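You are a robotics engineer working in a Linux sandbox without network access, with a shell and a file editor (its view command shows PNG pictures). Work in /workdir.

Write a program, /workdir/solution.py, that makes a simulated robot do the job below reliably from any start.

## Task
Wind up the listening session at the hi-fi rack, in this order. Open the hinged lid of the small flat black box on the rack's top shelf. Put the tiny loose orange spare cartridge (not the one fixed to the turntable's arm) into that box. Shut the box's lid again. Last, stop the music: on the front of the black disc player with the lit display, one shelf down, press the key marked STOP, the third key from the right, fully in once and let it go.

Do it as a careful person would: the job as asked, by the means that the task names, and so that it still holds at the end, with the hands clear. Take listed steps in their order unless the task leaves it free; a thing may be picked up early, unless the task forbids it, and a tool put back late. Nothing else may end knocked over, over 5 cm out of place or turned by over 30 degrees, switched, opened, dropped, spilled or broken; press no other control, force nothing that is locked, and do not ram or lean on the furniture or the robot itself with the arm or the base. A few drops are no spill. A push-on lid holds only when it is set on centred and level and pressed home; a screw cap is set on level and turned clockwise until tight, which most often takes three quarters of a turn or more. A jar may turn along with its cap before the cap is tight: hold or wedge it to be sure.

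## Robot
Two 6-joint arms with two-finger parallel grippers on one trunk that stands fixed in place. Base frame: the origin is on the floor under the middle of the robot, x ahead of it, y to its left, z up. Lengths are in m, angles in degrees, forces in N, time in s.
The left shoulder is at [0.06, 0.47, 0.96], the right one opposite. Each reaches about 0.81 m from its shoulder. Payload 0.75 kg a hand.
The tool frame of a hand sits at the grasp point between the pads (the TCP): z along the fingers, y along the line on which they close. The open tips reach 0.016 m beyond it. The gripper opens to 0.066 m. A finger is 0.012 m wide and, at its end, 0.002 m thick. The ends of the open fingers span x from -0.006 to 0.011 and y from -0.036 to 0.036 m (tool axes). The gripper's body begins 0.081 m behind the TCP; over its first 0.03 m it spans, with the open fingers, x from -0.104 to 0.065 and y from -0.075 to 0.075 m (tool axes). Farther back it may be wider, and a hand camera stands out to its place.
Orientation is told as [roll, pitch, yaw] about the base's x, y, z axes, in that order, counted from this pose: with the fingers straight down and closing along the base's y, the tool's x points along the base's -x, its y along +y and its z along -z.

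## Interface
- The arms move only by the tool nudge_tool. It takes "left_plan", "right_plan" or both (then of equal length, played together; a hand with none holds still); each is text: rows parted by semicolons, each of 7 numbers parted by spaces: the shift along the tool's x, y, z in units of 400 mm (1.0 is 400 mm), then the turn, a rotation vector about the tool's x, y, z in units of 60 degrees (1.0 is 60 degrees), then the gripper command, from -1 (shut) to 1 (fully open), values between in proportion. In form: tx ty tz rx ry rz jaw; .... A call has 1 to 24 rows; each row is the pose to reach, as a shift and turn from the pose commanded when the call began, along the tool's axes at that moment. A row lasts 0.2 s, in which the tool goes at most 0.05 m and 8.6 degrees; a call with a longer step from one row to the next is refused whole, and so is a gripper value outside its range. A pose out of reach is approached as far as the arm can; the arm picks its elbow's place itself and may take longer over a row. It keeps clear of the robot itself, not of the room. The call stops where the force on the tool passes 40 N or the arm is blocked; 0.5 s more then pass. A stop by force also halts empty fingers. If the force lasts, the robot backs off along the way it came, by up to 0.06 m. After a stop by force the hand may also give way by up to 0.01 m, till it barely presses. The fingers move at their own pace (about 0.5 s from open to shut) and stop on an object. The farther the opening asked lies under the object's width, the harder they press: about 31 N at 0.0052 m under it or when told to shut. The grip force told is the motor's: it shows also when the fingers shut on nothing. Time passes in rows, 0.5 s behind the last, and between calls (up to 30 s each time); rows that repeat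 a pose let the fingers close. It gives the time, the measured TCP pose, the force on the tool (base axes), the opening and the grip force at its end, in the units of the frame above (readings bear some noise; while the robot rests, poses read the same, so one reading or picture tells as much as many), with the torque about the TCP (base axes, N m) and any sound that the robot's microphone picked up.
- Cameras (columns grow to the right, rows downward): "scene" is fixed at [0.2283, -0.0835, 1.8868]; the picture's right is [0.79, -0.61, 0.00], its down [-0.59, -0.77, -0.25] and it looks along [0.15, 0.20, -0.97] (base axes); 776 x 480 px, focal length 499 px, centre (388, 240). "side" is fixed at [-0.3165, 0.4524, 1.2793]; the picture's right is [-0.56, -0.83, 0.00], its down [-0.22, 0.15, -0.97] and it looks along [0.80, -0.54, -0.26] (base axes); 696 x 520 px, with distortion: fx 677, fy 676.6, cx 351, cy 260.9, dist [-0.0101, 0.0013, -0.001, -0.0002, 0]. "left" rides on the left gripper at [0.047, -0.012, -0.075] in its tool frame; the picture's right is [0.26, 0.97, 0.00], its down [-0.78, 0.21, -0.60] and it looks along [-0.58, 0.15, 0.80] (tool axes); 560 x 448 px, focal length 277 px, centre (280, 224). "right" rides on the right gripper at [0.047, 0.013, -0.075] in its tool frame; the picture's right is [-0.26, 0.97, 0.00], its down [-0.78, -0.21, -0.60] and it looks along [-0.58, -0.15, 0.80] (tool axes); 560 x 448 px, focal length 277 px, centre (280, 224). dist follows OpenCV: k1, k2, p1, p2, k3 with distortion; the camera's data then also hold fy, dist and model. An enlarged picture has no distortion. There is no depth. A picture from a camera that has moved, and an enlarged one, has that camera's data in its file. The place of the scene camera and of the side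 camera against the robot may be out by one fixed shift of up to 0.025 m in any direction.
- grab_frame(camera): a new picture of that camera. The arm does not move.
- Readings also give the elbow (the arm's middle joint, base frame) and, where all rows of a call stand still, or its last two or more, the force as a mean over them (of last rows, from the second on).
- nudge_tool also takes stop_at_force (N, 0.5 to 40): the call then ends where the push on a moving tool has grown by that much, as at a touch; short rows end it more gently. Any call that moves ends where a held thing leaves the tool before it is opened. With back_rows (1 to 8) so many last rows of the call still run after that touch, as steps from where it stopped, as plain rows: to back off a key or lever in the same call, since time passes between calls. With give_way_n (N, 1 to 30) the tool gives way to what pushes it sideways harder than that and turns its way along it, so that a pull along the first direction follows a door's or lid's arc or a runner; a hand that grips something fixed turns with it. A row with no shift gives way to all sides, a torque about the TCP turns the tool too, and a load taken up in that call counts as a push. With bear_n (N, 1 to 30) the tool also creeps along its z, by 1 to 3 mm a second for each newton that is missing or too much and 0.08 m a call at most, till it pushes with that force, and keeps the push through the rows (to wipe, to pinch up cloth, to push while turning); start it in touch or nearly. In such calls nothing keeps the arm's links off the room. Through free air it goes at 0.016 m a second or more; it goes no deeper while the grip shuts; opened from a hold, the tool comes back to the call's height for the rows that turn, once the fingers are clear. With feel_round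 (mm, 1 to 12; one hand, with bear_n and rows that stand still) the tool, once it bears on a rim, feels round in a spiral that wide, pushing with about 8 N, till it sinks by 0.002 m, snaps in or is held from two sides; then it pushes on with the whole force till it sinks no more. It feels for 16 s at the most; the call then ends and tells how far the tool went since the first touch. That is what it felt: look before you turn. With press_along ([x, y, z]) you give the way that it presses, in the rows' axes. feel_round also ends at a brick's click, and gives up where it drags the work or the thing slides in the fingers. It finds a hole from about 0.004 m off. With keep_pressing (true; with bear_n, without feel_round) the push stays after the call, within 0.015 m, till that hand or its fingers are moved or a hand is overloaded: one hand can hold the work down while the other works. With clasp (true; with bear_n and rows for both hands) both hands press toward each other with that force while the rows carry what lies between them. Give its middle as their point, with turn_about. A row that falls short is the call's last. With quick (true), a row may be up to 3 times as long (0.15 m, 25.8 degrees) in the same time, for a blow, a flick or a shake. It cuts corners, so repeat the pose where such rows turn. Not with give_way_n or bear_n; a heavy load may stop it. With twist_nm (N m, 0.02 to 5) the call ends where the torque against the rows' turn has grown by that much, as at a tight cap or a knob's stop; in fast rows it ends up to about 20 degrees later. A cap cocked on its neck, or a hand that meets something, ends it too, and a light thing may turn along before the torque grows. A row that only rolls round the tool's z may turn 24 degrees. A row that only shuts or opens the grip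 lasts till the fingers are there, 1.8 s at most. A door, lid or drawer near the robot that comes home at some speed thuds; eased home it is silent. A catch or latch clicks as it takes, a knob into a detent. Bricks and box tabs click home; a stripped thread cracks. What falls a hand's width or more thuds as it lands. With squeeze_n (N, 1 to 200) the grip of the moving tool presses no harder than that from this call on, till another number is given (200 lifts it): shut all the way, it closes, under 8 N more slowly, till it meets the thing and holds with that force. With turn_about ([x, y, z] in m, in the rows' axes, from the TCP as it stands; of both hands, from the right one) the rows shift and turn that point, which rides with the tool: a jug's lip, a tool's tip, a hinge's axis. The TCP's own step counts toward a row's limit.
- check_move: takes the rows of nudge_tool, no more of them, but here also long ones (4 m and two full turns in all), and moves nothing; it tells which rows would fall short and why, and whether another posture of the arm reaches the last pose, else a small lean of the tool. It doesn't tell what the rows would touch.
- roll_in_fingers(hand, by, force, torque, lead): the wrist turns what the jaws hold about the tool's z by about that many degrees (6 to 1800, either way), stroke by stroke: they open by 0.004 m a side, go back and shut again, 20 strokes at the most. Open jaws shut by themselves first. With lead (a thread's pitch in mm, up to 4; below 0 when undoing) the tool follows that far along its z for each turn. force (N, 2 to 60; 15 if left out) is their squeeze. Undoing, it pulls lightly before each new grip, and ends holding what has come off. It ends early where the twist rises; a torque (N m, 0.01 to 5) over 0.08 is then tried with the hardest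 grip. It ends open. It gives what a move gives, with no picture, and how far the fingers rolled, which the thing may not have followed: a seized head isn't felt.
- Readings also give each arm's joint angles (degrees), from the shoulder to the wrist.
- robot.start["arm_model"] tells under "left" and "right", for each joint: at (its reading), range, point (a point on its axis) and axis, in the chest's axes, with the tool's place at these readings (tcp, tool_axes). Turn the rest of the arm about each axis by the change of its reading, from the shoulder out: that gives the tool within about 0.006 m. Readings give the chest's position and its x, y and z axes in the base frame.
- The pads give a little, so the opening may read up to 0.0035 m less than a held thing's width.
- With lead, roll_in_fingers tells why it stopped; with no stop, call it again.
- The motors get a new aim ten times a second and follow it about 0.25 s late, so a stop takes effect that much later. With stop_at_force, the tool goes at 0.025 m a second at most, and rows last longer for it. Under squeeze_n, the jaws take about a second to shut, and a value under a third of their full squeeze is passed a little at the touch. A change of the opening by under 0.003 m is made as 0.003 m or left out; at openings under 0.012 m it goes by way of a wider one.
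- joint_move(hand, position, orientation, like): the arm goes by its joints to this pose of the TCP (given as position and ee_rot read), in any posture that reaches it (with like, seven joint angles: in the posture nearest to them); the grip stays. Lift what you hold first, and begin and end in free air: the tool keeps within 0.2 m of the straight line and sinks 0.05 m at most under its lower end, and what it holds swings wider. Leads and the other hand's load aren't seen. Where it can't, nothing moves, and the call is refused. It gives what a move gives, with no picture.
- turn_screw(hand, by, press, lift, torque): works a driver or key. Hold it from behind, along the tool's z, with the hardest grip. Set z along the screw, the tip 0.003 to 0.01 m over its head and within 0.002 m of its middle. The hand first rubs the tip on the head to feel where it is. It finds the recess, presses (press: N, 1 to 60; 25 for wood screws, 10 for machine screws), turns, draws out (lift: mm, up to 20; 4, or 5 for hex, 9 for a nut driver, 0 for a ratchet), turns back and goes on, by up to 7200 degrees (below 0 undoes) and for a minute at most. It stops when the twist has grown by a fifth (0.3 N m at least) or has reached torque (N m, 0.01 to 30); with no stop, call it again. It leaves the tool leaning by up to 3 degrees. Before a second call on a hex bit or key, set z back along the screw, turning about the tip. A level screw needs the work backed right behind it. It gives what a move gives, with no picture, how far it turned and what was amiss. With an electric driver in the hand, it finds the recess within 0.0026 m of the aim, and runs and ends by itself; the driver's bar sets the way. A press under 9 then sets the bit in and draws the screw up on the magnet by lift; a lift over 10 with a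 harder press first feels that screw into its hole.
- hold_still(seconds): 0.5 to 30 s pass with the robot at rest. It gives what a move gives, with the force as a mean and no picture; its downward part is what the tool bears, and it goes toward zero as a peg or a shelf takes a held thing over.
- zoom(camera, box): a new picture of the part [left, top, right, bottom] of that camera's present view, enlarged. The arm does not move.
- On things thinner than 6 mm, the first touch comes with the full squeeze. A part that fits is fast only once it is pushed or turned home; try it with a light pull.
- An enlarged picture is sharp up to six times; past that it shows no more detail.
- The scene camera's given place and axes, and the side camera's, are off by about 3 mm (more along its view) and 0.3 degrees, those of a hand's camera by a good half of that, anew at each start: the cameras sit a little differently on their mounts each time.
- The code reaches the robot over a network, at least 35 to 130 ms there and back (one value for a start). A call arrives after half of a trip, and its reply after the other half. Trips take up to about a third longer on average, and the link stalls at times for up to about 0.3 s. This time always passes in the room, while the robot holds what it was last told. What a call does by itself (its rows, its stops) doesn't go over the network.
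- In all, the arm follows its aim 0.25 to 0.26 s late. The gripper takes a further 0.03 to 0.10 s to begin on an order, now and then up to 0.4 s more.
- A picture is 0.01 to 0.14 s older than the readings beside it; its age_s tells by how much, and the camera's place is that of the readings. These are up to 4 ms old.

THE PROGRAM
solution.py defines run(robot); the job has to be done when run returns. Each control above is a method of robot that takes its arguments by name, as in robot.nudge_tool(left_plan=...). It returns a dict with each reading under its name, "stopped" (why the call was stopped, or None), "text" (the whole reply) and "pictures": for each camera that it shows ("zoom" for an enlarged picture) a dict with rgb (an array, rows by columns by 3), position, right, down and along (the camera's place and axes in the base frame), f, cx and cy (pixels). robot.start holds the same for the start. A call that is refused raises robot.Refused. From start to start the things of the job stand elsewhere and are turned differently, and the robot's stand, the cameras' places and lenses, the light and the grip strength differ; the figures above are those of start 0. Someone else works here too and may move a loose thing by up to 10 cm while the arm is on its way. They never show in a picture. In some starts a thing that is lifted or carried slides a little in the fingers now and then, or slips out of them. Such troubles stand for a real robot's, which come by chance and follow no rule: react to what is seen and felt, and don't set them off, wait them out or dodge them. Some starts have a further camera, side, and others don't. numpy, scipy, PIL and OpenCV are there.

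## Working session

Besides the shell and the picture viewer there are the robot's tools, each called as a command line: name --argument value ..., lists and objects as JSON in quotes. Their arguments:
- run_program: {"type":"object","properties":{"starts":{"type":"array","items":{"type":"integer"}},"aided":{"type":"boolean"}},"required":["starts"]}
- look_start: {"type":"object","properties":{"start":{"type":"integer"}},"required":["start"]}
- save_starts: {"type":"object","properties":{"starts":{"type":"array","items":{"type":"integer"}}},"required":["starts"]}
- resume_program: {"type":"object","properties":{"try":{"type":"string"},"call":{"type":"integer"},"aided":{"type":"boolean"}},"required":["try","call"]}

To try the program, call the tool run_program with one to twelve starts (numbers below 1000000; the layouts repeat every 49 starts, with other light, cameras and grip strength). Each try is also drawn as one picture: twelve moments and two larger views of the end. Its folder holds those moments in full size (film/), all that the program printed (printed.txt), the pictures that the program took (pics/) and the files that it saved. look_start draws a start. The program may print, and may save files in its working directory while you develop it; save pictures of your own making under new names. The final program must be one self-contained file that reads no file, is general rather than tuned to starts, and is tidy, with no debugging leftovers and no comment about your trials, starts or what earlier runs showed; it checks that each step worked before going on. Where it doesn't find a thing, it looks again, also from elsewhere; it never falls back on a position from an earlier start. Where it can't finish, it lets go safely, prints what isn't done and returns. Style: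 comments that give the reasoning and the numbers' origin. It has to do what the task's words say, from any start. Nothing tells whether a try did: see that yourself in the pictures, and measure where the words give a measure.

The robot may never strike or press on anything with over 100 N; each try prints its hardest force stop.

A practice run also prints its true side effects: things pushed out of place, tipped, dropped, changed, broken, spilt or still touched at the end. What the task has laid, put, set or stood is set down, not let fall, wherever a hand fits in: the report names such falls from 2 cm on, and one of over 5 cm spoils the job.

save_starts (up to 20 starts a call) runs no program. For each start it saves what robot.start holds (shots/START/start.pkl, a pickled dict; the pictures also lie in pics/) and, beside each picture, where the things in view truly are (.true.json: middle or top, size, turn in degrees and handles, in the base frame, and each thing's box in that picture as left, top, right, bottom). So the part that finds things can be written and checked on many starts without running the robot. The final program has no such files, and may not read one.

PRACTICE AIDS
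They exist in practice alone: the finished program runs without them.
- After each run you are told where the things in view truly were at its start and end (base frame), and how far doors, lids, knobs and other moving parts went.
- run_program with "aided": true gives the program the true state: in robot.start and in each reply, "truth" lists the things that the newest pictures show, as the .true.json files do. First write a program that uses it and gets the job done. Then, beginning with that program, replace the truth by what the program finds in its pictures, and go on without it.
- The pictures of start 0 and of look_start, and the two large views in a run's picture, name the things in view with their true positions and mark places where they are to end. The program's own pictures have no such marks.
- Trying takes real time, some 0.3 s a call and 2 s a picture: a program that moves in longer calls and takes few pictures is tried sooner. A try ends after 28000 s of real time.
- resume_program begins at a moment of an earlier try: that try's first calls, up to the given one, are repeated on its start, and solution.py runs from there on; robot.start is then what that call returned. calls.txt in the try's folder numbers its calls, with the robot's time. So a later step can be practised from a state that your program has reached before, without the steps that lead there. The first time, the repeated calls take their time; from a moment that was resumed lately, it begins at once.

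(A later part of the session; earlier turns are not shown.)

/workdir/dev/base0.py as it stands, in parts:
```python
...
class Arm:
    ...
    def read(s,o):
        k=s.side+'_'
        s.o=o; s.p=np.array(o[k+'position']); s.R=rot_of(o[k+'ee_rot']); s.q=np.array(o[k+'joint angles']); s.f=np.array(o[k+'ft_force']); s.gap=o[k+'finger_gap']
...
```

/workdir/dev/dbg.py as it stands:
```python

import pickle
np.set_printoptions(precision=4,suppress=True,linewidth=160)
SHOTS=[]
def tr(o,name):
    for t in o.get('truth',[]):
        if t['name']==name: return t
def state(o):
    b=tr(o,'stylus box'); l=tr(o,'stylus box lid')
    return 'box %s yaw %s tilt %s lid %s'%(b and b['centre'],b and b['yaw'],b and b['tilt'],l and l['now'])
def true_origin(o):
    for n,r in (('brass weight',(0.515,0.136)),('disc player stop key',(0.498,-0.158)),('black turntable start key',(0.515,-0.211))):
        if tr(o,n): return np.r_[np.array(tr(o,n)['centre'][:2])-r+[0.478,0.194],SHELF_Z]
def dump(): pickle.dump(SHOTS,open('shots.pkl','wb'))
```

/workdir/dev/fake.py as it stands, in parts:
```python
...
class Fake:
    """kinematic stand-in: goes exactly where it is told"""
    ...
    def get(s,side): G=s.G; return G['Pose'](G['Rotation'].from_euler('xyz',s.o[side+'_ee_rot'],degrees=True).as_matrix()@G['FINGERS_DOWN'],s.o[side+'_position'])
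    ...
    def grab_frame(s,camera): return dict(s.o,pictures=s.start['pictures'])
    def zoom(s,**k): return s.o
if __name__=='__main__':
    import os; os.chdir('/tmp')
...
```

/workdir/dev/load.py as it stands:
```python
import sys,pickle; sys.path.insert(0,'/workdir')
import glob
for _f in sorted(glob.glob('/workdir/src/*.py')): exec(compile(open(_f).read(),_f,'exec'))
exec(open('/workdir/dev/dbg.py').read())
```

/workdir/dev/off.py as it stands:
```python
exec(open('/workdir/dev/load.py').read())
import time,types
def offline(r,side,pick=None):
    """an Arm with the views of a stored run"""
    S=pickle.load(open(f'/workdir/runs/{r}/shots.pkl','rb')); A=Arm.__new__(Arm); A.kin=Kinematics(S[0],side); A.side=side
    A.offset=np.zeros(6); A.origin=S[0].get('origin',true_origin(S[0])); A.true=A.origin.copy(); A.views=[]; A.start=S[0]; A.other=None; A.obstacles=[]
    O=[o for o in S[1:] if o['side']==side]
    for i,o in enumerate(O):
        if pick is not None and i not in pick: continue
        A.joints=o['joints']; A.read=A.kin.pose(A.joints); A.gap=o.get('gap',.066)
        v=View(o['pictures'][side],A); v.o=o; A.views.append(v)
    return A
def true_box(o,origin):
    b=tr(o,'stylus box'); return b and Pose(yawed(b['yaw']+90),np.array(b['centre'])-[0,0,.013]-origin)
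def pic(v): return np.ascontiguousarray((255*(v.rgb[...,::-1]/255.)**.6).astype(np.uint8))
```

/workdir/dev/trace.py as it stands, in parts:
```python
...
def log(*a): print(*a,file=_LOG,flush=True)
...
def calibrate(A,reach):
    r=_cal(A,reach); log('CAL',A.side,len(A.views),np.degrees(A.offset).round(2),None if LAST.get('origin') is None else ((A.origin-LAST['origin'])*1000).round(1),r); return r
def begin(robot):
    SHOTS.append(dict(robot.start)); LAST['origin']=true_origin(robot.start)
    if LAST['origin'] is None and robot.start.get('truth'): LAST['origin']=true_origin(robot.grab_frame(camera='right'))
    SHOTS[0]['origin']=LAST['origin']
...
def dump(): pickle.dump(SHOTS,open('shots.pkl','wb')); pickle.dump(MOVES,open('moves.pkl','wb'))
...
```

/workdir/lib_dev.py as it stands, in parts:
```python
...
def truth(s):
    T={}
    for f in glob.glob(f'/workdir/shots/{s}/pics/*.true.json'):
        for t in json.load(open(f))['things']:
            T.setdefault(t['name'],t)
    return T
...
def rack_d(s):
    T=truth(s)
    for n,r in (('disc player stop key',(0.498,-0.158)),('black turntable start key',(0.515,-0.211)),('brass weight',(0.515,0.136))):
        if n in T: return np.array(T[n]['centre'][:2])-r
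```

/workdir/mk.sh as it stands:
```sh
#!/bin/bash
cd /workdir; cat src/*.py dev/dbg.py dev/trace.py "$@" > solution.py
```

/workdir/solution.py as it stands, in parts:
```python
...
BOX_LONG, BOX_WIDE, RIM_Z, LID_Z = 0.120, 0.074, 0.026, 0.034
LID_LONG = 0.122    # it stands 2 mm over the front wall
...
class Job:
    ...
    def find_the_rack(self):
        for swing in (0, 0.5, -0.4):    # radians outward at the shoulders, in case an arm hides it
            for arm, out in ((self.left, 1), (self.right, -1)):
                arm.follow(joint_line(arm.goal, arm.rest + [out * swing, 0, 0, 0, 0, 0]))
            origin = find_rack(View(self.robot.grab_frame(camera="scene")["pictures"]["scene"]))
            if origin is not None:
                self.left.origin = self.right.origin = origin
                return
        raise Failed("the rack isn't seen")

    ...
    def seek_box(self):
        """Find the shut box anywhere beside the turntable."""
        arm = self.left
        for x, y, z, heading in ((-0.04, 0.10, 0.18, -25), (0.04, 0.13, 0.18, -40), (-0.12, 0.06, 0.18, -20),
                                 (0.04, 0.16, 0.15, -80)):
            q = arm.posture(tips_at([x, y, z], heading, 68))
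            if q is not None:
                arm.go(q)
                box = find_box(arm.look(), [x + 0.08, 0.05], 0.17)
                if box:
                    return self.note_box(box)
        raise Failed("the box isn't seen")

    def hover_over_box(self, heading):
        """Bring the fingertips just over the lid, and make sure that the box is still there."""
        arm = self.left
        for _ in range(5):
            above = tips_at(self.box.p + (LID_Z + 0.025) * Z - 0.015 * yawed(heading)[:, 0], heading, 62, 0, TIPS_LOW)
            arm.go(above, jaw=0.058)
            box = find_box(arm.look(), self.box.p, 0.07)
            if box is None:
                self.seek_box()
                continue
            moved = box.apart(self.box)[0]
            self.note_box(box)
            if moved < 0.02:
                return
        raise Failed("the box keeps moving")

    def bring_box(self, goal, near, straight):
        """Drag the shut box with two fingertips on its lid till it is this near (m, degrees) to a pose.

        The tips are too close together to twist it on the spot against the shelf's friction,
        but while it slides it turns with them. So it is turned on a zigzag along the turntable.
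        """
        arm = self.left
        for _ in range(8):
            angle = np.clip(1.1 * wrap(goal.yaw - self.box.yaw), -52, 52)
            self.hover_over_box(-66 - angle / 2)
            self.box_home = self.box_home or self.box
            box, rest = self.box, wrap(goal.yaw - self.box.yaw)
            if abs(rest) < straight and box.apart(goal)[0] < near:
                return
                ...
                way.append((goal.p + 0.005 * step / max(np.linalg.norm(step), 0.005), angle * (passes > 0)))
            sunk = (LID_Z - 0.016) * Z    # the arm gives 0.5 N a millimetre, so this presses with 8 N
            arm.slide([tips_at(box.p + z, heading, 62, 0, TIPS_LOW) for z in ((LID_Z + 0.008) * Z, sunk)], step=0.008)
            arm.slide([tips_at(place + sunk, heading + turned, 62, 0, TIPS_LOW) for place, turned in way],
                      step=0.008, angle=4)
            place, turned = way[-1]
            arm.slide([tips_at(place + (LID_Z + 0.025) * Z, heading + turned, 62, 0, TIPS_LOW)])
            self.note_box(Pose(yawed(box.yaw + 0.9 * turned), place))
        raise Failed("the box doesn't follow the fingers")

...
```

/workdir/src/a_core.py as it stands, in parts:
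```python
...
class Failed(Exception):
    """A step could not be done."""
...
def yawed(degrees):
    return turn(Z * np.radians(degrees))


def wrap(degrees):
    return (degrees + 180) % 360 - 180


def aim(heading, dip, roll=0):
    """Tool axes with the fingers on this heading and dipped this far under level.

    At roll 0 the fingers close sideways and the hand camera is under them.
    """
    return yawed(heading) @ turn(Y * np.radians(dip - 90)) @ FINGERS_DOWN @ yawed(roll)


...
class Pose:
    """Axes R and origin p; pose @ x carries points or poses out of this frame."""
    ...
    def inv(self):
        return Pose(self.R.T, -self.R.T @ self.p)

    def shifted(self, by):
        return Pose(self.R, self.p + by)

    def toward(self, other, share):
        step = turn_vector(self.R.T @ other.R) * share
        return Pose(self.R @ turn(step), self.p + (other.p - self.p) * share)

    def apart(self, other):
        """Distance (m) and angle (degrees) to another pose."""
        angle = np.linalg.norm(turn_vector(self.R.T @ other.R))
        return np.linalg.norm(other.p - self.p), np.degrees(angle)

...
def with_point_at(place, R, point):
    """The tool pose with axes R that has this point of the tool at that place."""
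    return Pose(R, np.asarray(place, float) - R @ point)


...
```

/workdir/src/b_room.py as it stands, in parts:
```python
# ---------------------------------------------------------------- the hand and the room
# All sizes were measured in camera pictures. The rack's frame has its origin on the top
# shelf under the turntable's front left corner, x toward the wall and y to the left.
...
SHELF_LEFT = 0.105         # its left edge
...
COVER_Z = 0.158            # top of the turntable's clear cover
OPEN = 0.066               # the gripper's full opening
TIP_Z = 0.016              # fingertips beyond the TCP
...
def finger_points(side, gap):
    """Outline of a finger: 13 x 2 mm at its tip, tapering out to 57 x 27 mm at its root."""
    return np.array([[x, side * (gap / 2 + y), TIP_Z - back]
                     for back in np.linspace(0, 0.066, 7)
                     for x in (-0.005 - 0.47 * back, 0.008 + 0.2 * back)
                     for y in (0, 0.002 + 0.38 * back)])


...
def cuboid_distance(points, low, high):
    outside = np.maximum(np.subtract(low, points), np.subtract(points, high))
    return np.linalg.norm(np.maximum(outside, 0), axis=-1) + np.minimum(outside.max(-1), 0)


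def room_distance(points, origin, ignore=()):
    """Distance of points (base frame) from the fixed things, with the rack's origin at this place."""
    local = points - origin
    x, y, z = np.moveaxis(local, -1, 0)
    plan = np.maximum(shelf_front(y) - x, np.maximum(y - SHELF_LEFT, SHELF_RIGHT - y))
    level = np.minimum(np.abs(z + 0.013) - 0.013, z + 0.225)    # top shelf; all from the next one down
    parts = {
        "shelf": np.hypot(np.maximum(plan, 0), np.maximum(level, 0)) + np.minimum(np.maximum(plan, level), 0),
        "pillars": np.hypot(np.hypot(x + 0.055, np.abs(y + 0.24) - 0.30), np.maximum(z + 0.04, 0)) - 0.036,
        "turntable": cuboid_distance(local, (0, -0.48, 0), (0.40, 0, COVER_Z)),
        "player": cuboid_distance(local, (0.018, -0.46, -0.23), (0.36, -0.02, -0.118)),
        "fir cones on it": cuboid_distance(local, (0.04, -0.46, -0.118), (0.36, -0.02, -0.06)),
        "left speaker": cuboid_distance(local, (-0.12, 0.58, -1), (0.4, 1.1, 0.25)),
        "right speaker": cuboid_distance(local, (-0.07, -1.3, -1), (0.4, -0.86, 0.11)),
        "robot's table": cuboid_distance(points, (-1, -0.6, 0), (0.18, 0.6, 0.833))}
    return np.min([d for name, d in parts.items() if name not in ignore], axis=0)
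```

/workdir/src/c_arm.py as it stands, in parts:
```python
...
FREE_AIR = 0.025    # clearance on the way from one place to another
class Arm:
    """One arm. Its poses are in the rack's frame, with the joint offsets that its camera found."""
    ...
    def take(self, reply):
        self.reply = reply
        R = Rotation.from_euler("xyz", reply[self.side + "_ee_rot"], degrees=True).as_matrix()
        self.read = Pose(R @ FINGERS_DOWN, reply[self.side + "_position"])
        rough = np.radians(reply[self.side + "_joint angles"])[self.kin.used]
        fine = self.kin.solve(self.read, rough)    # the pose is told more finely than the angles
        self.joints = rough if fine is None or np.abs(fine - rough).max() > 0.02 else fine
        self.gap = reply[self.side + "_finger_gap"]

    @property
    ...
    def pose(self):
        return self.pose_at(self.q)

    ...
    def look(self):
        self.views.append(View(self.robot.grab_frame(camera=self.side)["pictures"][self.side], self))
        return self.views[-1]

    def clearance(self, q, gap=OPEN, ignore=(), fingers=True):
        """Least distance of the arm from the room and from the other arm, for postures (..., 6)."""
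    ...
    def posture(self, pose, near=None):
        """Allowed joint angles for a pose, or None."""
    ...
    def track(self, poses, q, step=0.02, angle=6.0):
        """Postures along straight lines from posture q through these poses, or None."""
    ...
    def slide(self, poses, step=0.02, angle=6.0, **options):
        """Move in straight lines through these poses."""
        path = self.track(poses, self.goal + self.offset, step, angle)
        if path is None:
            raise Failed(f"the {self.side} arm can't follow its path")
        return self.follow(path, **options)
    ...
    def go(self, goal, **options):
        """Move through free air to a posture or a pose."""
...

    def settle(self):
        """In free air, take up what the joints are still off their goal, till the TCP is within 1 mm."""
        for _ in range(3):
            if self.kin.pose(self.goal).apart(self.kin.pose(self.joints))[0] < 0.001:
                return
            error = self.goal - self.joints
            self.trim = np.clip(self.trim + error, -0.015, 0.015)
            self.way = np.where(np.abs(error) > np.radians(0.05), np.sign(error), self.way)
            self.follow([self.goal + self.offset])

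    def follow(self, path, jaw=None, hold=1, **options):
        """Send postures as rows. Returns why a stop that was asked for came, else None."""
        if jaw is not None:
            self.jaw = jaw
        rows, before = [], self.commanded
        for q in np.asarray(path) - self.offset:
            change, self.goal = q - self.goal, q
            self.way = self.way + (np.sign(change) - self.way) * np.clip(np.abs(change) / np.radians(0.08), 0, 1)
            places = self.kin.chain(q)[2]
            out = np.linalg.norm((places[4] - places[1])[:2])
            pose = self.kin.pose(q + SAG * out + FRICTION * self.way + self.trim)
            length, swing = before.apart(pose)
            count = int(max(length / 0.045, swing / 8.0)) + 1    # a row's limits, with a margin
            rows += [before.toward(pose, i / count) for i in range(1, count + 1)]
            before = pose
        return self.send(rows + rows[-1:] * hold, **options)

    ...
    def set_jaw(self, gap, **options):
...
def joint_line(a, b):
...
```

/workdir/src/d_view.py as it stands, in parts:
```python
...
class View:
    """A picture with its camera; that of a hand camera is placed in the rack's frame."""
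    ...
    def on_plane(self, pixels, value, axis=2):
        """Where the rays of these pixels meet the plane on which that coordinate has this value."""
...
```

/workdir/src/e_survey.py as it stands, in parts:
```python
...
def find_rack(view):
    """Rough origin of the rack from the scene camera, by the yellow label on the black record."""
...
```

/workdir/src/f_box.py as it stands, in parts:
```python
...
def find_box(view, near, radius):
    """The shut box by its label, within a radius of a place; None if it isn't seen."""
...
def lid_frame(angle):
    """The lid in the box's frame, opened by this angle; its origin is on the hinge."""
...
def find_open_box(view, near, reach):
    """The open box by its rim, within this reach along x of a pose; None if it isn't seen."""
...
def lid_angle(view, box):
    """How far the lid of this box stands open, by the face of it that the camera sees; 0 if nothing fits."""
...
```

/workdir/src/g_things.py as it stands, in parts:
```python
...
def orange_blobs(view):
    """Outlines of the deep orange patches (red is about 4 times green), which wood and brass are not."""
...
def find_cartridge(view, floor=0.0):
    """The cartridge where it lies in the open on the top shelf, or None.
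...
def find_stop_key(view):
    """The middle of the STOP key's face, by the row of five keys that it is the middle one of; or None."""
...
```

```bash
cd /workdir; python3 - <<'E'
s=open('src/b_room.py').read()
s=s.replace('''        "turntable": cuboid_distance(local, (0, -0.48, 0), (0.40, 0, COVER_Z)),
''','''        "turntable's feet": cuboid_distance(local, (0.02, -0.46, 0), (0.38, -0.02, 0.033)),
        "plinth": cuboid_distance(local, (0, -0.48, 0.033), (0.40, 0, 0.080)),
        "cover": cuboid_distance(local, (0.0105, -0.4725, 0.080), (0.40, -0.0075, COVER_Z)),
''')
open('src/b_room.py','w').write(s)
s=open('src/c_arm.py').read()
a=s.index('    def settle'); b=s.index('    def follow')
s=s[:a]+'''    def true_up(self):
        """In free air: let the moves that follow make up for what the joints are now off their goal."""
        self.trim = np.clip(self.trim + self.goal - self.joints, -0.01, 0.01)

    def ease(self):
        """Start the next move from where the hand is, not from where it was pushing toward."""
        self.goal = self.joints

    def park(self):
        self.go(self.rest + self.offset)

'''+s[b:]
s=s.replace('''        self.gap = reply[self.side + "_finger_gap"]
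''','''        self.gap, self.force = reply[self.side + "_finger_gap"], np.array(reply[self.side + "_ft_force"])
''')
open('src/c_arm.py','w').write(s)
E
cat > src/h_job.py <<'E'


# ---------------------------------------------------------------- the job

TIPS = np.array([0.002, 0, TIP_Z])        # between the fingertips, in the tool's frame
TIPS_LOW = np.array([0.008, 0, TIP_Z])    # their edge that comes down first on a slant

# Places of the fingertips with heading, dip and roll. They show the rack from all the ways that
# the hands will work from, and keep 5 cm from it, as its place is known only to 3 cm at first.
SURVEY = {
    "left": [(-0.08, 0.05, 0.28, 0, 75, 0), (-0.10, -0.10, 0.20, -30, 70, 0), (-0.10, 0.02, 0.13, -20, 42, 0),
             (-0.06, 0.12, 0.20, -20, 70, 0), (-0.05, 0.12, 0.15, -45, 50, 0), (0.04, 0.14, 0.13, -95, 50, 0),
             (0.05, 0.18, 0.09, -90, 10, -90)],
    "right": [(-0.08, -0.45, 0.28, 0, 75, 0), (-0.09, -0.30, 0.23, 30, 65, 0), (-0.10, -0.38, 0.14, -15, 55, 0),
              (-0.09, -0.25, 0.08, 25, 38, 0), (-0.09, -0.36, 0.09, 0, 40, -50), (-0.09, -0.36, 0.07, 0, 40, 0)]}

LANE_X, LANE_Y = (0.0, 0.05), 0.080            # here the box's corners pass the plinth, and it can't tip off the shelf
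AT_WALL = Pose(yawed(-90), [0.05, 0.066, 0])    # the box with its hinge toward the plinth
GRIP_Z = 0.0075    # of the fingertips on the cartridge: their lowest corner then just clears the shelf
CARRY = 0.010      # it is carried this low, so that it comes to no harm if it slips


def tips_at(place, heading, dip, roll=0, point=TIPS):
    return with_point_at(place, aim(heading, dip, roll), point)


def on_lid(place, z, heading, roll=0):
    return tips_at([place[0], place[1], z], heading, 65, roll, TIPS_LOW)


def edgewise(x, y, z, dip, gap=0.0):
    """The hand on edge and pointing at the plinth's side, with its lower fingertip at this place."""
    return tips_at([x, y, z], -90, dip, -90, TIPS + gap / 2 * Y)


def box_solids(box, lid):
    """The box as cuboids to keep clear of: one if it is shut, else its walls and its lid."""
    x, y = BOX_LONG / 2, BOX_WIDE / 2
    if lid == 0:
        return [(box, (-x, -y, 0), (x, y, LID_Z))]
    return [(box, (-x, -y, 0), (x, WALL - y, RIM_Z)), (box, (-x, y - WALL, 0), (x, y, RIM_Z)),
            (box, (-x, -y, 0), (WALL - x, y, RIM_Z)), (box, (x - WALL, -y, 0), (x, y, RIM_Z)),
            (box @ lid_frame(lid), (-LID_LONG, -y, 0), (0, y, LID_Z - RIM_Z))]


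class Job:
    def __init__(self, robot):
        self.robot = robot
        self.left, self.right = Arm(robot, "left"), Arm(robot, "right")
        self.left.other, self.right.other = self.right, self.left
        self.box = self.box_home = self.cartridge = None
        self.lid = 0

    # ------------------------------------------------------------ looking round

    def look_round(self):
        self.left.origin = self.right.origin = self.seek_rack()
        self.survey(self.left, 0.04)
        self.left.park()
        self.right.origin = self.left.origin
        self.survey(self.right, 0.02)
        self.right.park()

    def seek_rack(self):
        for swing in (0, 0.5, -0.4):    # radians outward at the shoulders, in case an arm hides it
            for arm, out in ((self.left, 1), (self.right, -1)):
                arm.follow(joint_line(arm.goal, arm.rest + [out * swing, 0, 0, 0, 0, 0]))
            origin = find_rack(View(self.robot.grab_frame(camera="scene")["pictures"]["scene"]))
            if origin is not None:
                return origin
        raise Failed("the rack isn't seen")

    def survey(self, arm, reach):
        for _ in self.tour(arm, SURVEY[arm.side]):
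            pass
        calibrate(arm, reach)

    def tour(self, arm, places, room=FREE_AIR):
        """Pictures from those of these places that the arm gets to."""
        for x, y, z, *angles in places:
            q = arm.posture(tips_at([x, y, z], *angles))
            if q is not None and arm.clearance(q) > room:
                arm.go(q, jaw=OPEN)
                yield arm.look()

    # ------------------------------------------------------------ moving the box

    def note_box(self, box, lid=0):
        self.box, self.lid = box, lid
        self.left.obstacles = self.right.obstacles = box_solids(box, lid)

    def seek_box(self):
        """Find the shut box anywhere beside the turntable."""
        for view in self.tour(self.left, [(-0.04, 0.10, 0.18, -25, 68), (0.04, 0.13, 0.18, -40, 68),
                                          (-0.12, 0.06, 0.18, -20, 68), (0.04, 0.16, 0.15, -80, 68)], 0.015):
            box = find_box(view, [(self.left.pose @ TIPS)[0] + 0.08, 0.05], 0.17)
            if box:
                return self.note_box(box)
        raise Failed("the box isn't seen")

    def hover_over_box(self, heading):
        """Bring the fingertips just over the lid, and make sure that the box is still there."""
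        arm = self.left
        for _ in range(5):
            arm.go(on_lid(self.box.p - 0.015 * yawed(heading)[:, 0], LID_Z + 0.025, heading), jaw=0.058)
            box = find_box(arm.look(), self.box.p, 0.07)
            if box is None:
                self.seek_box()
                continue
            moved = box.apart(self.box)[0]
            self.note_box(box)
            if moved < 0.02:
                return
        raise Failed("the box keeps moving")

    def bring_box(self, goal, near, straight):
        """Drag the shut box with two fingertips on its lid till it is this near (m, degrees) to a pose.

        The tips are too close together to twist it on the spot against the shelf's friction,
        but while it slides it turns with them, by some 80 %. So it is turned on a zigzag.
        """
        for _ in range(12):
            heading = -66 - np.clip(wrap(goal.yaw - self.box.yaw), -50, 50) / 2
            self.hover_over_box(heading)
            box, rest = self.box, wrap(goal.yaw - self.box.yaw)
            self.box_home = self.box_home or box
            if abs(rest) < straight and box.apart(goal)[0] < near:
                return True
            angle, way = np.clip(1.25 * rest, -52, 52) if abs(rest) >= straight / 2 else 0, []
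            if abs(angle) > 12:
                lane = LANE_Y + 0.003 * np.sign(angle)    # it drifts toward the plinth when turned to the left
                first, passes = int(box.p[0] < np.mean(LANE_X)), int(np.ceil(abs(angle) / 17.5))
                way = [(np.array([box.p[0], lane, 0]), 0)]
                way += [(np.array([LANE_X[(first + i) % 2], lane, 0]), angle * (i + 1) / passes) for i in range(passes)]
            if abs(rest) < 36:    # the box trails the tips by some 4 mm
                step = goal.p - (way[-1][0] if way else box.p)
                way.append((goal.p + 0.004 * step / max(np.linalg.norm(step), 0.004), angle))
            self.stroke(heading, way)
        return False

    def stroke(self, heading, way):
        """Press on the middle of the lid, and go through these places and turns."""
        arm, box = self.left, self.box
        arm.slide([on_lid(box.p, z, heading) for z in (LID_Z + 0.008, LID_Z - 0.005)], step=0.008)
        self.feel_height()
        sunk = LID_Z - 0.009    # the arm gives 1 to 2 N a millimetre
        place, turned = way[-1]
        roll = -2.5 * np.sign(turned)    # the soft wrist would otherwise roll off the finger that has to push
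        arm.slide([on_lid(box.p, sunk, heading)] + [on_lid(p, sunk, heading + a, roll) for p, a in way],
                  step=0.008, angle=4)
        arm.ease()
        arm.slide([arm.pose.shifted(0.025 * Z)])
        self.note_box(Pose(yawed(box.yaw + 0.8 * turned), place))

    def feel_height(self):
        """The fingertips rest on the shut lid: that gives the rack's height better than the pictures do."""
        arm = self.left
        arm.origin = arm.origin + np.clip((arm.pose @ TIPS_LOW)[2] - LID_Z, -0.004, 0.004) * Z

    # ------------------------------------------------------------ the lid

    def open_lid(self):
        """The box is too wide to grip and too light to stay put under a pull on its lid. So it is turned
        with its hinge to the plinth, which holds it while two fingertips spread the lid from the body."""
        self.seek_box()
        for push in (20, 26, 32, 32):
            if self.lid == 0:
                if not self.bring_box(AT_WALL, 0.012, 8):
                    raise Failed("the box doesn't follow the fingers")
                self.crack_lid(push)
            if self.lid > 0:
                self.raise_lid()
                self.look_into_box()
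            if self.lid >= 80:
                return
        raise Failed("the lid doesn't open")

    def push_box_to_plinth(self, x, z, dip, gap, push):
        """Push on the box's front wall with the lower fingertip; gives the y that it then aims at."""
        arm, front = self.left, (self.box @ (-BOX_LONG / 2 * X))[1] + 0.004
        arm.go(edgewise(x, front + 0.03, z, dip, gap), jaw=gap)
        arm.slide([edgewise(x, front + 0.008, z, dip, gap)], step=0.008)
        arm.true_up()
        for y in BOX_LONG - np.arange(0.006, 0.026, 0.003):
            if arm.slide([edgewise(x, y, z, dip, gap)], step=0.005):
                return y + 0.004    # the force passed the robot's limit
            if arm.force[1] > push:
                break
        return y

    def crack_lid(self, push):
        """The lower finger sticks to the wall by friction; the upper one lifts the lid's lip out of its catch."""
        arm, x, z = self.left, self.box.p[0], 0.017
        y = self.push_box_to_plinth(x, z, -4, 0, push)
        for gap, dip in ((0.016, -4), (0.030, -2), (0.045, 6)):    # dipping keeps the upper tip under the rising lip
            if arm.slide([edgewise(x, y, z, dip, gap)], step=0.004, angle=4, jaw=gap):
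                y += 0.003
        arm.slide([edgewise(x, 0.145, z + 0.002, 6, 0.032)], step=0.01, jaw=0.032)    # left wide, it drags the box out
        self.look_at_lid(x)

    def look_at_lid(self, x):
        """From just in front of the box at the plinth: how far is its lid ajar?"""
        arm = self.left
        arm.slide([edgewise(x, 0.155, 0.04, 21)], jaw=OPEN)
        view, near = arm.look(), Pose(AT_WALL.R, [x, 0.064, 0])
        box = find_open_box(view, near, 0.02) or near
        self.note_box(box, lid_angle(view, box))

    def raise_lid(self):
        """Slip the shut fingers under the lid and swing it up till it leans on the plinth."""
        arm, x = self.left, self.box.p[0]
        z = RIM_Z + min(0.012, LID_LONG * np.sin(np.radians(self.lid)) / 2)
        arm.go(edgewise(x, 0.155, z, 21), jaw=0)    # at this dip the lower finger's back is level
        arm.slide([edgewise(x, 0.14, z, 21)], step=0.008)
        arm.true_up()
        arm.slide([edgewise(x, *point) for point in ((0.115, z, 21), (0.085, 0.040, 21), (0.070, 0.075, 22),
                                                     (0.040, 0.092, 24), (0.004, 0.088, 26))], step=0.008)
        arm.slide([edgewise(x, 0.11, 0.11, 26)])
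        self.note_box(Pose(AT_WALL.R, [x, 0.069, 0]), 92)

    def look_into_box(self):
        """Find the open box and its lid's angle from the side; gives that picture, or None if it is shut."""
        x = self.box.p[0]
        for view in self.tour(self.left, [(x - 0.10, 0.08, 0.16, -20, 62), (x - 0.09, 0.08, 0.10, -20, 50),
                                          (x - 0.13, 0.09, 0.19, -15, 68)], 0.015):
            box = find_open_box(view, self.box, 0.11)
            lid = lid_angle(view, box) if box else 0
            if lid > 0:
                self.note_box(box, lid)
                return view
        self.seek_box()
        return None

    def shut_lid(self):
        """Nothing fits behind the lid. But pushed toward the plinth, the box brings the lid's foot
        against the plinth's lower edge, which tips it forward onto the waiting upper finger."""
        arm = self.left
        for push in (12, 20, 28):
            x = self.box.p[0]
            if self.lid > 35:
                self.push_box_to_plinth(x, 0.016, 30, OPEN, push)
                arm.slide([edgewise(x, 0.133, 0.016, 27, 0.05)], step=0.005, jaw=0.05)
                arm.slide([edgewise(x, 0.148, 0.020, 21, 0.03)], step=0.005, jaw=0.03)
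                self.look_at_lid(x)
            if self.lid <= 35 and self.press_lid_home():
                return
            self.look_into_box()
        raise Failed("the lid doesn't shut")

    def press_lid_home(self):
        """Press as near to the catch as the shelf still backs the box; it is shut if the tips get down to its height."""
        arm, place = self.left, [self.box.p[0], SHELF_LEFT - 0.015]
        arm.go(on_lid(place, LID_Z + 0.02 + 0.09 * np.tan(np.radians(self.lid)), -80), jaw=0.02)
        for z in LID_Z - np.arange(0.004, 0.02, 0.003):
            if arm.slide([on_lid(place, z, -80)], step=0.006) or arm.force[2] > 25:
                break
        shut = (arm.pose @ TIPS_LOW)[2] < LID_Z + 0.004
        arm.ease()
        arm.slide([arm.pose.shifted(0.03 * Z)])
        if shut:
            self.note_box(self.box)
        return shut

    def put_box_back(self):
        """Back to where it stood: it counts as in place within 5 cm and 30 degrees."""
        self.bring_box(self.box_home, 0.012, 10)
        distance, angle = self.box.apart(self.box_home)
        if distance > 0.04 or angle > 25:
            raise Failed("the box doesn't go back to its place")
        self.left.park()

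    # ------------------------------------------------------------ the cartridge

    def seek_cartridge(self, arm=None):
        """Look along the shelf, beginning with this arm's camera."""
        for arm in (self.right, self.left) if arm is self.right else (self.left, self.right):
            arm.other.park()
            for view in self.tour(arm, CARTRIDGE_LOOKS[arm.side], 0.015):
                self.cartridge = find_cartridge(view)
                if self.cartridge:
                    return
        raise Failed("the cartridge isn't seen")

    def grips(self, arm, cartridge):
        """Ways to take the cartridge, best first: heading, dip and the posture on it.

        Steeper than some 50 degrees the back of the hand meets the cover. The closing fingers
        turn the cartridge straight, so they need not be quite square to it.
        """
        square = (cartridge.yaw + 45) % 90 - 45
        options = [(abs(miss) + 0.7 * abs(dip - 45) + 0.1 * abs(side + miss), side + miss, dip)
                   for side in (square - 90, square, square + 90) for miss in range(-24, 25, 8)
                   for dip in (27, 36, 45, 52) if abs(side + miss) < 55]
        for _, heading, dip in sorted(options):
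            grip = tips_at([*cartridge.p[:2], GRIP_Z], heading, dip)
            q = arm.posture(grip)
            if q is not None and self.passable(arm, q, [over(grip)], 0.05) is not None:
                yield heading, dip, q

    def passable(self, arm, q, poses, gap):
        """Postures from q through these poses, if only the fingers come near anything, and only near the shelf."""
        path = arm.track(poses, q)
        if path is not None:
            path = np.vstack([q, path])
            if min(arm.clearance(path, gap, ["shelf"]).min(), arm.clearance(path, fingers=False).min() - 0.002) > 0.005:
                return path
        return None

    def plan_to_box(self, cartridge):
        """A grip of the left hand, and the poses that carry the cartridge from there into the box; or None."""
        x, y, _ = cartridge.p
        inside, low, high = self.box.p[:2] + (0.005, 0.005), GRIP_Z + CARRY, RIM_Z + GRIP_Z + 0.012
        beside = [min(-0.03, self.box.p[0] - 0.08), inside[1]]
        for heading, dip, q in self.grips(self.left, cartridge):
            for along, last in [(a, b) for b in (-40, -55, -25) for a in (heading, -15, -30, 0)]:
                points = [(x, y, low, heading)]
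                if y < -0.05:
                    points += [(-0.021, y + 0.04, low, heading), (-0.023, -0.005, low, along)]
                points += [(*beside, low, last), (*beside, high, last), (*inside, high, last),
                           (*inside, GRIP_Z + WALL - 0.001, last)]
                poses = [tips_at(point[:3], point[3], dip) for point in points]
                if self.passable(self.left, q, poses, 0.03) is not None:
                    return heading, dip, poses
        return None

    def plan_relay(self, cartridge):
        """A grip of the right hand, and poses that set the cartridge down where the left one gets it; or None."""
        x, y, _ = cartridge.p
        for heading, dip, q in self.grips(self.right, cartridge):
            plans = []
            for to in np.arange(-0.04, y + 0.02, -0.03):
                for last in (heading, heading - 15, heading + 15, heading - 30, heading + 30):
                    points = [(x, y, GRIP_Z + CARRY, heading), (-0.021, to, GRIP_Z + CARRY, last),
                              (-0.021, to, GRIP_Z - 0.001, last)]
                    poses = [tips_at(point[:3], point[3], dip) for point in points]
                    if (self.passable(self.right, q, poses + [over(poses[-1])], 0.04) is not None
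                            and self.plan_to_box(Pose(yawed(last), points[-1][:3]))):
                        plans.append((heading, dip, poses))
                        break
            if plans:
                return plans[len(plans) // 2]    # well within the reach of both
        return None

    def stow_cartridge(self):
        seen = (find_cartridge(view) for view in self.right.views + self.left.views)
        self.cartridge = next(filter(None, seen), None)
        arm = self.left
        for _ in range(8):
            if self.cartridge is None:
                self.seek_cartridge(arm)
            self.right.park()
            arm, plan = self.left, self.plan_to_box(self.cartridge)
            if plan is None:
                self.left.park()
                arm, plan = self.right, self.plan_relay(self.cartridge)
            if plan is None:
                raise Failed("the cartridge is out of reach")
            heading, dip, poses = plan
            if not self.pick(arm, heading, dip):
                continue
            self.carry(arm, poses)
            if arm is self.left:
                view = self.look_into_box()
                if view and holds_cartridge(view, self.box):
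                    return
                self.cartridge = view and find_cartridge(view)
                if self.lid < 80:
                    self.open_lid()
            else:
                self.cartridge = find_cartridge(arm.look())
        raise Failed("the cartridge doesn't get into the box")

    def pick(self, arm, heading, dip):
        """Look again from close by, as it may have been moved, and take it; tells whether it is held."""
        expected = self.cartridge
        arm.go(over(tips_at([*expected.p[:2], GRIP_Z], heading, dip)), jaw=OPEN)
        self.cartridge = find_cartridge(arm.look())
        if self.cartridge is None or np.linalg.norm((self.cartridge.p - expected.p)[:2]) > 0.012:
            return False
        grip = tips_at([*self.cartridge.p[:2], GRIP_Z], heading, dip)
        arm.slide([grip.toward(over(grip), 0.5)], step=0.008, jaw=0.05)
        arm.true_up()
        arm.slide([grip], step=0.006)
        arm.set_jaw(0)
        if arm.gap > 0.010:    # it is 16 mm wide, and the pads give 3.5 mm
            return True
        self.let_go(arm)
        self.cartridge = find_cartridge(arm.look())
        return False

    def carry(self, arm, poses):
        """Carry and set down. The robot ends a move by itself if the thing slips out."""
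        stopped = arm.slide(poses[:-1], step=0.012)
        if not stopped and arm.gap > 0.010:
            arm.true_up()
            arm.slide(poses[-1:], step=0.006)
        self.let_go(arm)

    def let_go(self, arm):
        arm.set_jaw(max(arm.gap + 0.014, 0.03))
        arm.ease()
        arm.slide([over(arm.pose)], step=0.008)

    # ------------------------------------------------------------ the key

    def press_stop(self):
        arm = self.right
        self.left.park()
        fingers = np.vstack([finger_points(side, 0) for side in (-1, 1)])
        options = []
        for roll in (0, 45, -45, 90, -90, 135, -135, 180):
            for dip in range(10, 61, 10):
                for heading in (-30, -15, 0, 15, 30):
                    R = aim(heading, dip, roll)
                    lead = fingers[(fingers @ R.T)[:, 0].argmax()]
                    q = arm.posture(with_point_at(STOP_KEY - 0.03 * X, R, lead))
                    path = None if q is None else arm.track([with_point_at(STOP_KEY, R, lead)], q)
                    if path is not None:
                        room = min(arm.clearance(np.vstack([q, path]), fingers=False).min(), 0.02)
                        options.append((room - 1e-4 * (dip + abs(heading) + abs(roll) / 10), R, lead, q))
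        _, R, lead, q = max(options, key=lambda option: option[0])
        arm.go(q, jaw=0)
        key = find_stop_key(arm.look())
        if key is None:
            raise Failed("the STOP key isn't seen")
        arm.slide([with_point_at(key - 0.01 * X, R, lead)], step=0.006)
        arm.true_up()
        for depth in np.arange(0.006, 0.024, 0.003):
            if arm.slide([with_point_at(key + depth * X, R, lead)], step=0.004) or arm.force[0] < -25:
                break
        arm.slide([with_point_at(key - 0.03 * X, R, lead)], step=0.008)
        arm.look()
        arm.park()


CARTRIDGE_LOOKS = {
    "left": [(-0.10, -0.10, 0.20, -30, 70), (-0.08, 0.05, 0.22, -10, 72), (-0.09, -0.20, 0.12, -30, 50),
             (-0.10, -0.04, 0.10, -10, 45)],
    "right": [(-0.09, -0.30, 0.23, 30, 65), (-0.08, -0.45, 0.22, 0, 72), (-0.09, -0.25, 0.10, 25, 45),
              (-0.10, -0.40, 0.10, 0, 45)]}


def over(grip):
    """Where the hand comes from and goes to: back along the fingers and a little up."""
    return grip.shifted(0.018 * Z - 0.025 * grip.R[:, 2])


def holds_cartridge(view, box):
    """Whether something orange lies between the box's walls, under its rim."""
    places = [box.inv() @ view.on_plane(blob.mean(0), WALL + CARTRIDGE[2] / 2) for blob in orange_blobs(view)]
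    return any(abs(x) < BOX_LONG / 2 - WALL and abs(y) < BOX_WIDE / 2 - WALL for x, y, _ in places)


def run(robot):
    job = Job(robot)
    steps = [("look round", job.look_round), ("open the lid", job.open_lid),
             ("put the cartridge into the box", job.stow_cartridge), ("shut the lid", job.shut_lid),
             ("put the box back", job.put_box_back), ("press STOP", job.press_stop)]
    for i, (_, step) in enumerate(steps):
        try:
            step()
        except (Failed, robot.Refused) as trouble:
            print(f"Stopped, as {trouble}. Not done: {'; '.join(name for name, _ in steps[i:])}.")
            return
    print("Done.")
E
cat > dev/full.py <<'E'

_run=run
def _wrap(name):
    f=getattr(Job,name)
    def g(J,*a,**k):
        t=_time.process_time(); log('>>',name,*[round(x,3) for x in a if isinstance(x,(int,float))]); r=f(J,*a,**k)
        log('<<',name,r if isinstance(r,(bool,np.bool_,float)) else '','box',J.box and (J.box.p*1000).round(),J.box and round(J.box.yaw),'lid',J.lid,'cart',J.cartridge and ((J.cartridge.p*1000).round(),round(J.cartridge.yaw)),'cpu %.1f'%(_time.process_time()-t)); return r
    setattr(Job,name,g)
for _n in 'open_lid crack_lid raise_lid look_into_box shut_lid look_at_lid press_lid_home put_box_back seek_cartridge stow_cartridge pick carry press_stop hover_over_box plan_relay seek_box'.split(): _wrap(_n)
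def run(robot):
    begin(robot)
    try: _run(robot)
    finally: dump()
E
./mk.sh dev/full.py; echo ok
```

```text
ok
```

```bash
cd /workdir; python3 - <<'E'
s=open('dev/fake.py').read()
a=s.index("if __name__")
s=s[:a]+'''def setup(n,d=None,cart=None):
    import os; os.chdir('/tmp')
    G={}; exec(compile(open('/workdir/solution.py').read(),'solution.py','exec'),G); G['SAG']*=0; G['FRICTION']*=0; G['dump']=lambda:0
    from lib_dev import rack_d
    f=Fake(n,G); O0=np.r_[rack_d(n)+[.478,.194],.886]; O=O0 if d is None else np.r_[np.add(d,[.478,.194]),.886]; T=truth(n); b=T.get('stylus box'); c=T['spare cartridge']
    P,yw=G['Pose'],G['yawed']; S={'lid':0,'cart':cart(G) if cart else P(yw(c['yaw']+90),np.array(c['centre'])-O0),'room':(1,''),'notes':[]}; J=G['Job']; A=G['Arm']
    G['calibrate']=lambda *a:1; G['find_rack']=lambda v:O; A.look=lambda A:S.update(A=A) or 1
    J.feel_height=lambda J:0
    init=J.__init__
    def i2(j,r): init(j,r); S['J']=j; j.right.views=[1]
    J.__init__=i2
    G['find_box']=lambda v,*a:S['J'].box or P(yw(b['yaw']+90),np.array(b['centre'])-O0-[0,0,.013])
    G['find_open_box']=lambda v,near,*a:near; G['lid_angle']=lambda v,b:92 if S['J'].lid==92 and S['A'].pose.p[2]>.08 else 12
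    G['find_cartridge']=lambda v:S['cart']; G['holds_cartridge']=lambda *a:True; G['find_stop_key']=lambda v:G['STOP_KEY']
    sj=A.set_jaw
    def sj2(a,g,**k):
        r=sj(a,g,**k)
        if g==0: a.gap=.02; f.hold=True; z=a.pose.R[:,2]; S['notes'].append('%s h%d d%d'%(a.side[0],np.degrees(np.arctan2(z[1],z[0])),np.degrees(np.arcsin(-z[2]))+.5))
        elif getattr(f,'hold',0): f.hold=False; z=a.pose.R[:,2]; h=np.degrees(np.arctan2(z[1],z[0])); S['cart']=P(yw(h),a.pose@G['TIPS']); S['notes'].append('->y%.2f h%d'%(S['cart'].p[1],h))
        return r
    A.set_jaw=sj2
    fo=A.follow
    def fo2(a,path,**k):
        c=a.clearance(np.array(path),fingers=False,ignore=['loose']).min() if a.origin.any() else 1
        if c<S['room'][0]: S['room']=(c,G['_who']())
        r=fo(a,path,**k)
        if getattr(f,'hold',0): a.gap=.02
        return r
    A.follow=fo2
    return G,f,S,O
if __name__=='__main__':
    for n in map(int,sys.argv[1:]):
        t=time.time(); G,f,S,O=setup(n); c=S['cart']; G['print']=lambda *a:S['notes'].append(a[0][:60])
        try: G['run'](f)
        except Exception as e:
            import traceback; print('   ',[(x.name,x.lineno) for x in traceback.extract_tb(e.__traceback__)][2:],repr(e))
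        print(n,(O[:2]-[.478,.194]).round(2),'cart %.2f %d'%(c.p[1],c.yaw),'rows',f.rows,'room %d %s'%(S['room'][0]*1000,S['room'][1]),*S['notes'],'%.0fs'%(time.time()-t),flush=True)
'''
open('dev/fake.py','w').write(s)
E
(timeout 500 python3 dev/fake.py 0 1 2 3 4 5 6 7 > /tmp/f1.txt 2>&1 & timeout 500 python3 dev/fake.py 8 9 10 11 12 13 14 15 > /tmp/f2.txt 2>&1; wait); cat /tmp/f1.txt /tmp/f2.txt
```

```text
    [('run', 1206), ('look_round', 802), ('seek_rack', 812), ('fo2', 48), ('follow', 370), ('_tsend', 1248), ('log', 1228)] TypeError("<lambda>() got an unexpected keyword argument 'file'")
0 [0. 0.] cart -0.32 -73 rows 2 room 1000  1s
    [('run', 1206), ('look_round', 802), ('seek_rack', 812), ('fo2', 48), ('follow', 370), ('_tsend', 1248), ('log', 1228)] TypeError("<lambda>() got an unexpected keyword argument 'file'")
1 [ 0.   -0.05] cart -0.32 -160 rows 2 room 1000  0s
    [('run', 1206), ('look_round', 802), ('seek_rack', 812), ('fo2', 48), ('follow', 370), ('_tsend', 1248), ('log', 1228)] TypeError("<lambda>() got an unexpected keyword argument 'file'")
2 [-0.1 -0.1] cart -0.27 0 rows 2 room 1000  0s
    [('run', 1206), ('look_round', 802), ('seek_rack', 812), ('fo2', 48), ('follow', 370), ('_tsend', 1248), ('log', 1228)] TypeError("<lambda>() got an unexpected keyword argument 'file'")
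3 [0.   0.05] cart -0.32 104 rows 2 room 1000  0s
    [('run', 1206), ('look_round', 802), ('seek_rack', 812), ('fo2', 48), ('follow', 370), ('_tsend', 1248), ('log', 1228)] TypeError("<lambda>() got an unexpected keyword argument 'file'")
4 [ 0.   -0.05] cart -0.30 76 rows 2 room 1000  0s
    [('run', 1206), ('look_round', 802), ('seek_rack', 812), ('fo2', 48), ('follow', 370), ('_tsend', 1248), ('log', 1228)] TypeError("<lambda>() got an unexpected keyword argument 'file'")
5 [-0.15  0.05] cart -0.27 0 rows 2 room 1000  0s
    [('run', 1206), ('look_round', 802), ('seek_rack', 812), ('fo2', 48), ('follow', 370), ('_tsend', 1248), ('log', 1228)] TypeError("<lambda>() got an unexpected keyword argument 'file'")
6 [0.05 0.05] cart -0.31 91 rows 2 room 1000  0s
    [('run', 1206), ('look_round', 802), ('seek_rack', 812), ('fo2', 48), ('follow', 370), ('_tsend', 1248), ('log', 1228)] TypeError("<lambda>() got an unexpected keyword argument 'file'")
7 [-0.1 -0.1] cart -0.27 0 rows 2 room 1000  0s
    [('run', 1206), ('look_round', 802), ('seek_rack', 812), ('fo2', 48), ('follow', 370), ('_tsend', 1248), ('log', 1228)] TypeError("<lambda>() got an unexpected keyword argument 'file'")
8 [0. 0.] cart -0.35 69 rows 2 room 1000  1s
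    [('run', 1206), ('look_round', 802), ('seek_rack', 812), ('fo2', 48), ('follow', 370), ('_tsend', 1248), ('log', 1228)] TypeError("<lambda>() got an unexpected keyword argument 'file'")
9 [-0.05 -0.05] cart -0.27 0 rows 2 room 1000  0s
    [('run', 1206), ('look_round', 802), ('seek_rack', 812), ('fo2', 48), ('follow', 370), ('_tsend', 1248), ('log', 1228)] TypeError("<lambda>() got an unexpected keyword argument 'file'")
10 [0. 0.] cart -0.29 -100 rows 2 room 1000  0s
    [('run', 1206), ('look_round', 802), ('seek_rack', 812), ('fo2', 48), ('follow', 370), ('_tsend', 1248), ('log', 1228)] TypeError("<lambda>() got an unexpected keyword argument 'file'")
11 [0. 0.] cart -0.31 -84 rows 2 room 1000  0s
    [('run', 1206), ('look_round', 802), ('seek_rack', 812), ('fo2', 48), ('follow', 370), ('_tsend', 1248), ('log', 1228)] TypeError("<lambda>() got an unexpected keyword argument 'file'")
12 [0. 0.] cart -0.37 -109 rows 2 room 1000  0s
    [('run', 1206), ('look_round', 802), ('seek_rack', 812), ('fo2', 48), ('follow', 370), ('_tsend', 1248), ('log', 1228)] TypeError("<lambda>() got an unexpected keyword argument 'file'")
13 [-0.05 -0.05] cart -0.23 83 rows 2 room 1000  0s
    [('run', 1206), ('look_round', 802), ('seek_rack', 812), ('fo2', 48), ('follow', 370), ('_tsend', 1248), ('log', 1228)] TypeError("<lambda>() got an unexpected keyword argument 'file'")
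14 [0. 0.] cart -0.27 0 rows 2 room 1000  0s
    [('run', 1206), ('look_round', 802), ('seek_rack', 812), ('fo2', 48), ('follow', 370), ('_tsend', 1248), ('log', 1228)] TypeError("<lambda>() got an unexpected keyword argument 'file'")
15 [0.   0.05] cart -0.17 -176 rows 2 room 1000  0s
```

```bash
cd /workdir; sed -i "s/G\['print'\]=lambda \*a:S\['notes'\].append(a\[0\]\[:60\])/G['print']=lambda *a,**k:print(*a,**k) if k else S['notes'].append(a[0][:60])/" dev/fake.py; export OMP_NUM_THREADS=1; (timeout 500 python3 dev/fake.py 0 1 2 3 4 5 6 7 > /tmp/f1.txt 2>&1 & timeout 500 python3 dev/fake.py 8 9 10 11 12 13 14 15 > /tmp/f2.txt 2>&1; wait); cat /tmp/f1.txt /tmp/f2.txt | cut -c1-220 | head -24; wc -l solution.py
```

```text
1283 solution.py
```

```bash
cd /workdir; export OMP_NUM_THREADS=1; timeout 60 python3 -c "
import faulthandler,sys,runpy; faulthandler.dump_traceback_later(20,exit=True); sys.argv=['x','0']; runpy.run_path('dev/fake.py',run_name='__main__')" 2>&1 | head -14; tail -3 /tmp/trace.txt | cut -c1-200
```

```text
Timeout (0:00:20)!
Thread 0x00007fae8caf2780 (most recent call first):
  File "solution.py", line 118 in solve
  File "solution.py", line 292 in track
  File "solution.py", line 1047 in passable
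  File "solution.py", line 1067 in plan_to_box
  File "solution.py", line 1082 in plan_relay
  File "solution.py", line 1276 in g
  File "solution.py", line 1100 in stow_cartridge
  File "solution.py", line 1276 in g
  File "solution.py", line 1206 in run
  File "solution.py", line 1282 in run
  File "dev/fake.py", line 56 in <module>
  File "<frozen runpy>", line 88 in _run_code
stow_cartrid:1096 r n2  t0 tip -227 -674 298 h0 d79 g66 f 0 0 0 | box -2 73 13 y0 t0 lid -0.0 | c -25 -320 7 y-163 t0 
stow_cartrid:1099 l n15 t0 tip -227 286 298 h0 d79 g66 f 0 0 0 | box -2 73 13 y0 t0 lid -0.0 | c -25 -320 7 y-163 t0 
>> plan_relay
```

```bash
cd /workdir; cat > dev/e17.py <<'E'
exec(open('/workdir/dev/off.py').read())
A=offline('019_start3','left',pick=[]); A.joints=np.radians([-3.5,-30,91,0,110,0]); A.origin=np.array([.478,.194,.886]); A.obstacles=box_solids(Pose(AT_WALL.R,[.05,.069,0]),92)
for p in ((-.023,-.2,GRIP_Z),(-.023,-.1,GRIP_Z),(-.023,-.005,.0175),(-.03,.074,.0175),(.055,.074,.0105)):
    print(p)
    for dip in (27,36,45,52):
        s=''
        for h in (15,0,-15,-30,-40,-55):
            q=A.posture(tips_at(p,h,dip))
            s+='  h%d '%h+('   -   ' if q is None else '%3d/%3d'%(A.clearance(q,.03,['shelf'])*1000,A.clearance(q,fingers=False)*1000))
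        print('  dip',dip,s)
E
python3 dev/e17.py
```

```text
(-0.023, -0.2, 0.0075)
  dip 27   h15  23/ 51  h0  27/ 65  h-15  23/ 45  h-30  18/ 31  h-40  15/ 15  h-55  -5/ -5
  dip 36   h15  21/ 44  h0  26/ 52  h-15  21/ 44  h-30  16/ 22  h-40    -     h-55    -   
  dip 45   h15  19/ 24  h0  23/ 29  h-15  19/ 24  h-30  13/ 13  h-40   4/  4  h-55  -9/ -9
  dip 52   h15   7/  7  h0  12/ 12  h-15   7/  7  h-30   4/  4  h-40   0/  0  h-55 -11/-11
(-0.023, -0.1, 0.0075)
  dip 27   h15  23/ 51  h0  27/ 47  h-15  23/ 32  h-30  18/ 29  h-40  15/ 12  h-55  -5/-12
  dip 36   h15  21/ 44  h0  26/ 52  h-15  21/ 42  h-30  16/ 22  h-40    -     h-55  -8/ -8
  dip 45   h15  19/ 24  h0  23/ 29  h-15  19/ 24  h-30  13/ 13  h-40    -     h-55  -9/ -9
  dip 52   h15   7/  7  h0  12/ 12  h-15   7/  7  h-30   4/  4  h-40   0/  0  h-55 -11/-11
(-0.023, -0.005, 0.0175)
  dip 27   h15  18/ 45  h0  21/ 34  h-15  20/ 15  h-30  17/ -3  h-40  14/ -3  h-55  10/ -3
  dip 36   h15  17/ 46  h0  21/ 42  h-15  19/ 23  h-30    -     h-40    -     h-55  10/ 12
  dip 45   h15  16/ 25  h0  20/ 30  h-15  19/ 30  h-30    -     h-40    -     h-55   8/ 19
  dip 52   h15   8/  8  h0  12/ 12  h-15  12/ 12  h-30  12/ 12  h-40   7/  7  h-55   5/  5
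(-0.03, 0.074, 0.0175)
  dip 27   h15  21/ 24  h0  20/ 24  h-15  19/ 18  h-30    -     h-40  17/ 18  h-55  17/ 32
  dip 36   h15  22/ 32  h0  20/ 32  h-15  19/ 24  h-30  18/ 23  h-40  17/ 26  h-55  17/ 39
  dip 45   h15  22/ 41  h0  21/ 41  h-15  19/ 35  h-30    -     h-40  18/ 36  h-55  18/ 47
  dip 52   h15  23/ 36  h0  21/ 49  h-15  20/ 45  h-30  19/ 45  h-40  18/ 46  h-55  19/ 54
(0.055, 0.074, 0.0105)
  dip 27   h15 -13/-13  h0  -4/-10  h-15  -2/-10  h-30  -1/ -3  h-40   0/ 10  h-55   0/ 10
  dip 36   h15 -13/-13  h0  -1/ -1  h-15  -1/  5  h-30    -     h-40   0/ 15  h-55   0/ 15
  dip 45   h15 -12/-12  h0  -1/ -1  h-15    -     h-30    -     h-40   1/ 21  h-55   0/ 20
  dip 52   h15 -13/-13  h0  -1/ -1  h-15   0/  0  h-30   2/ 18  h-40   2/ 26  h-55   2/ 25
```

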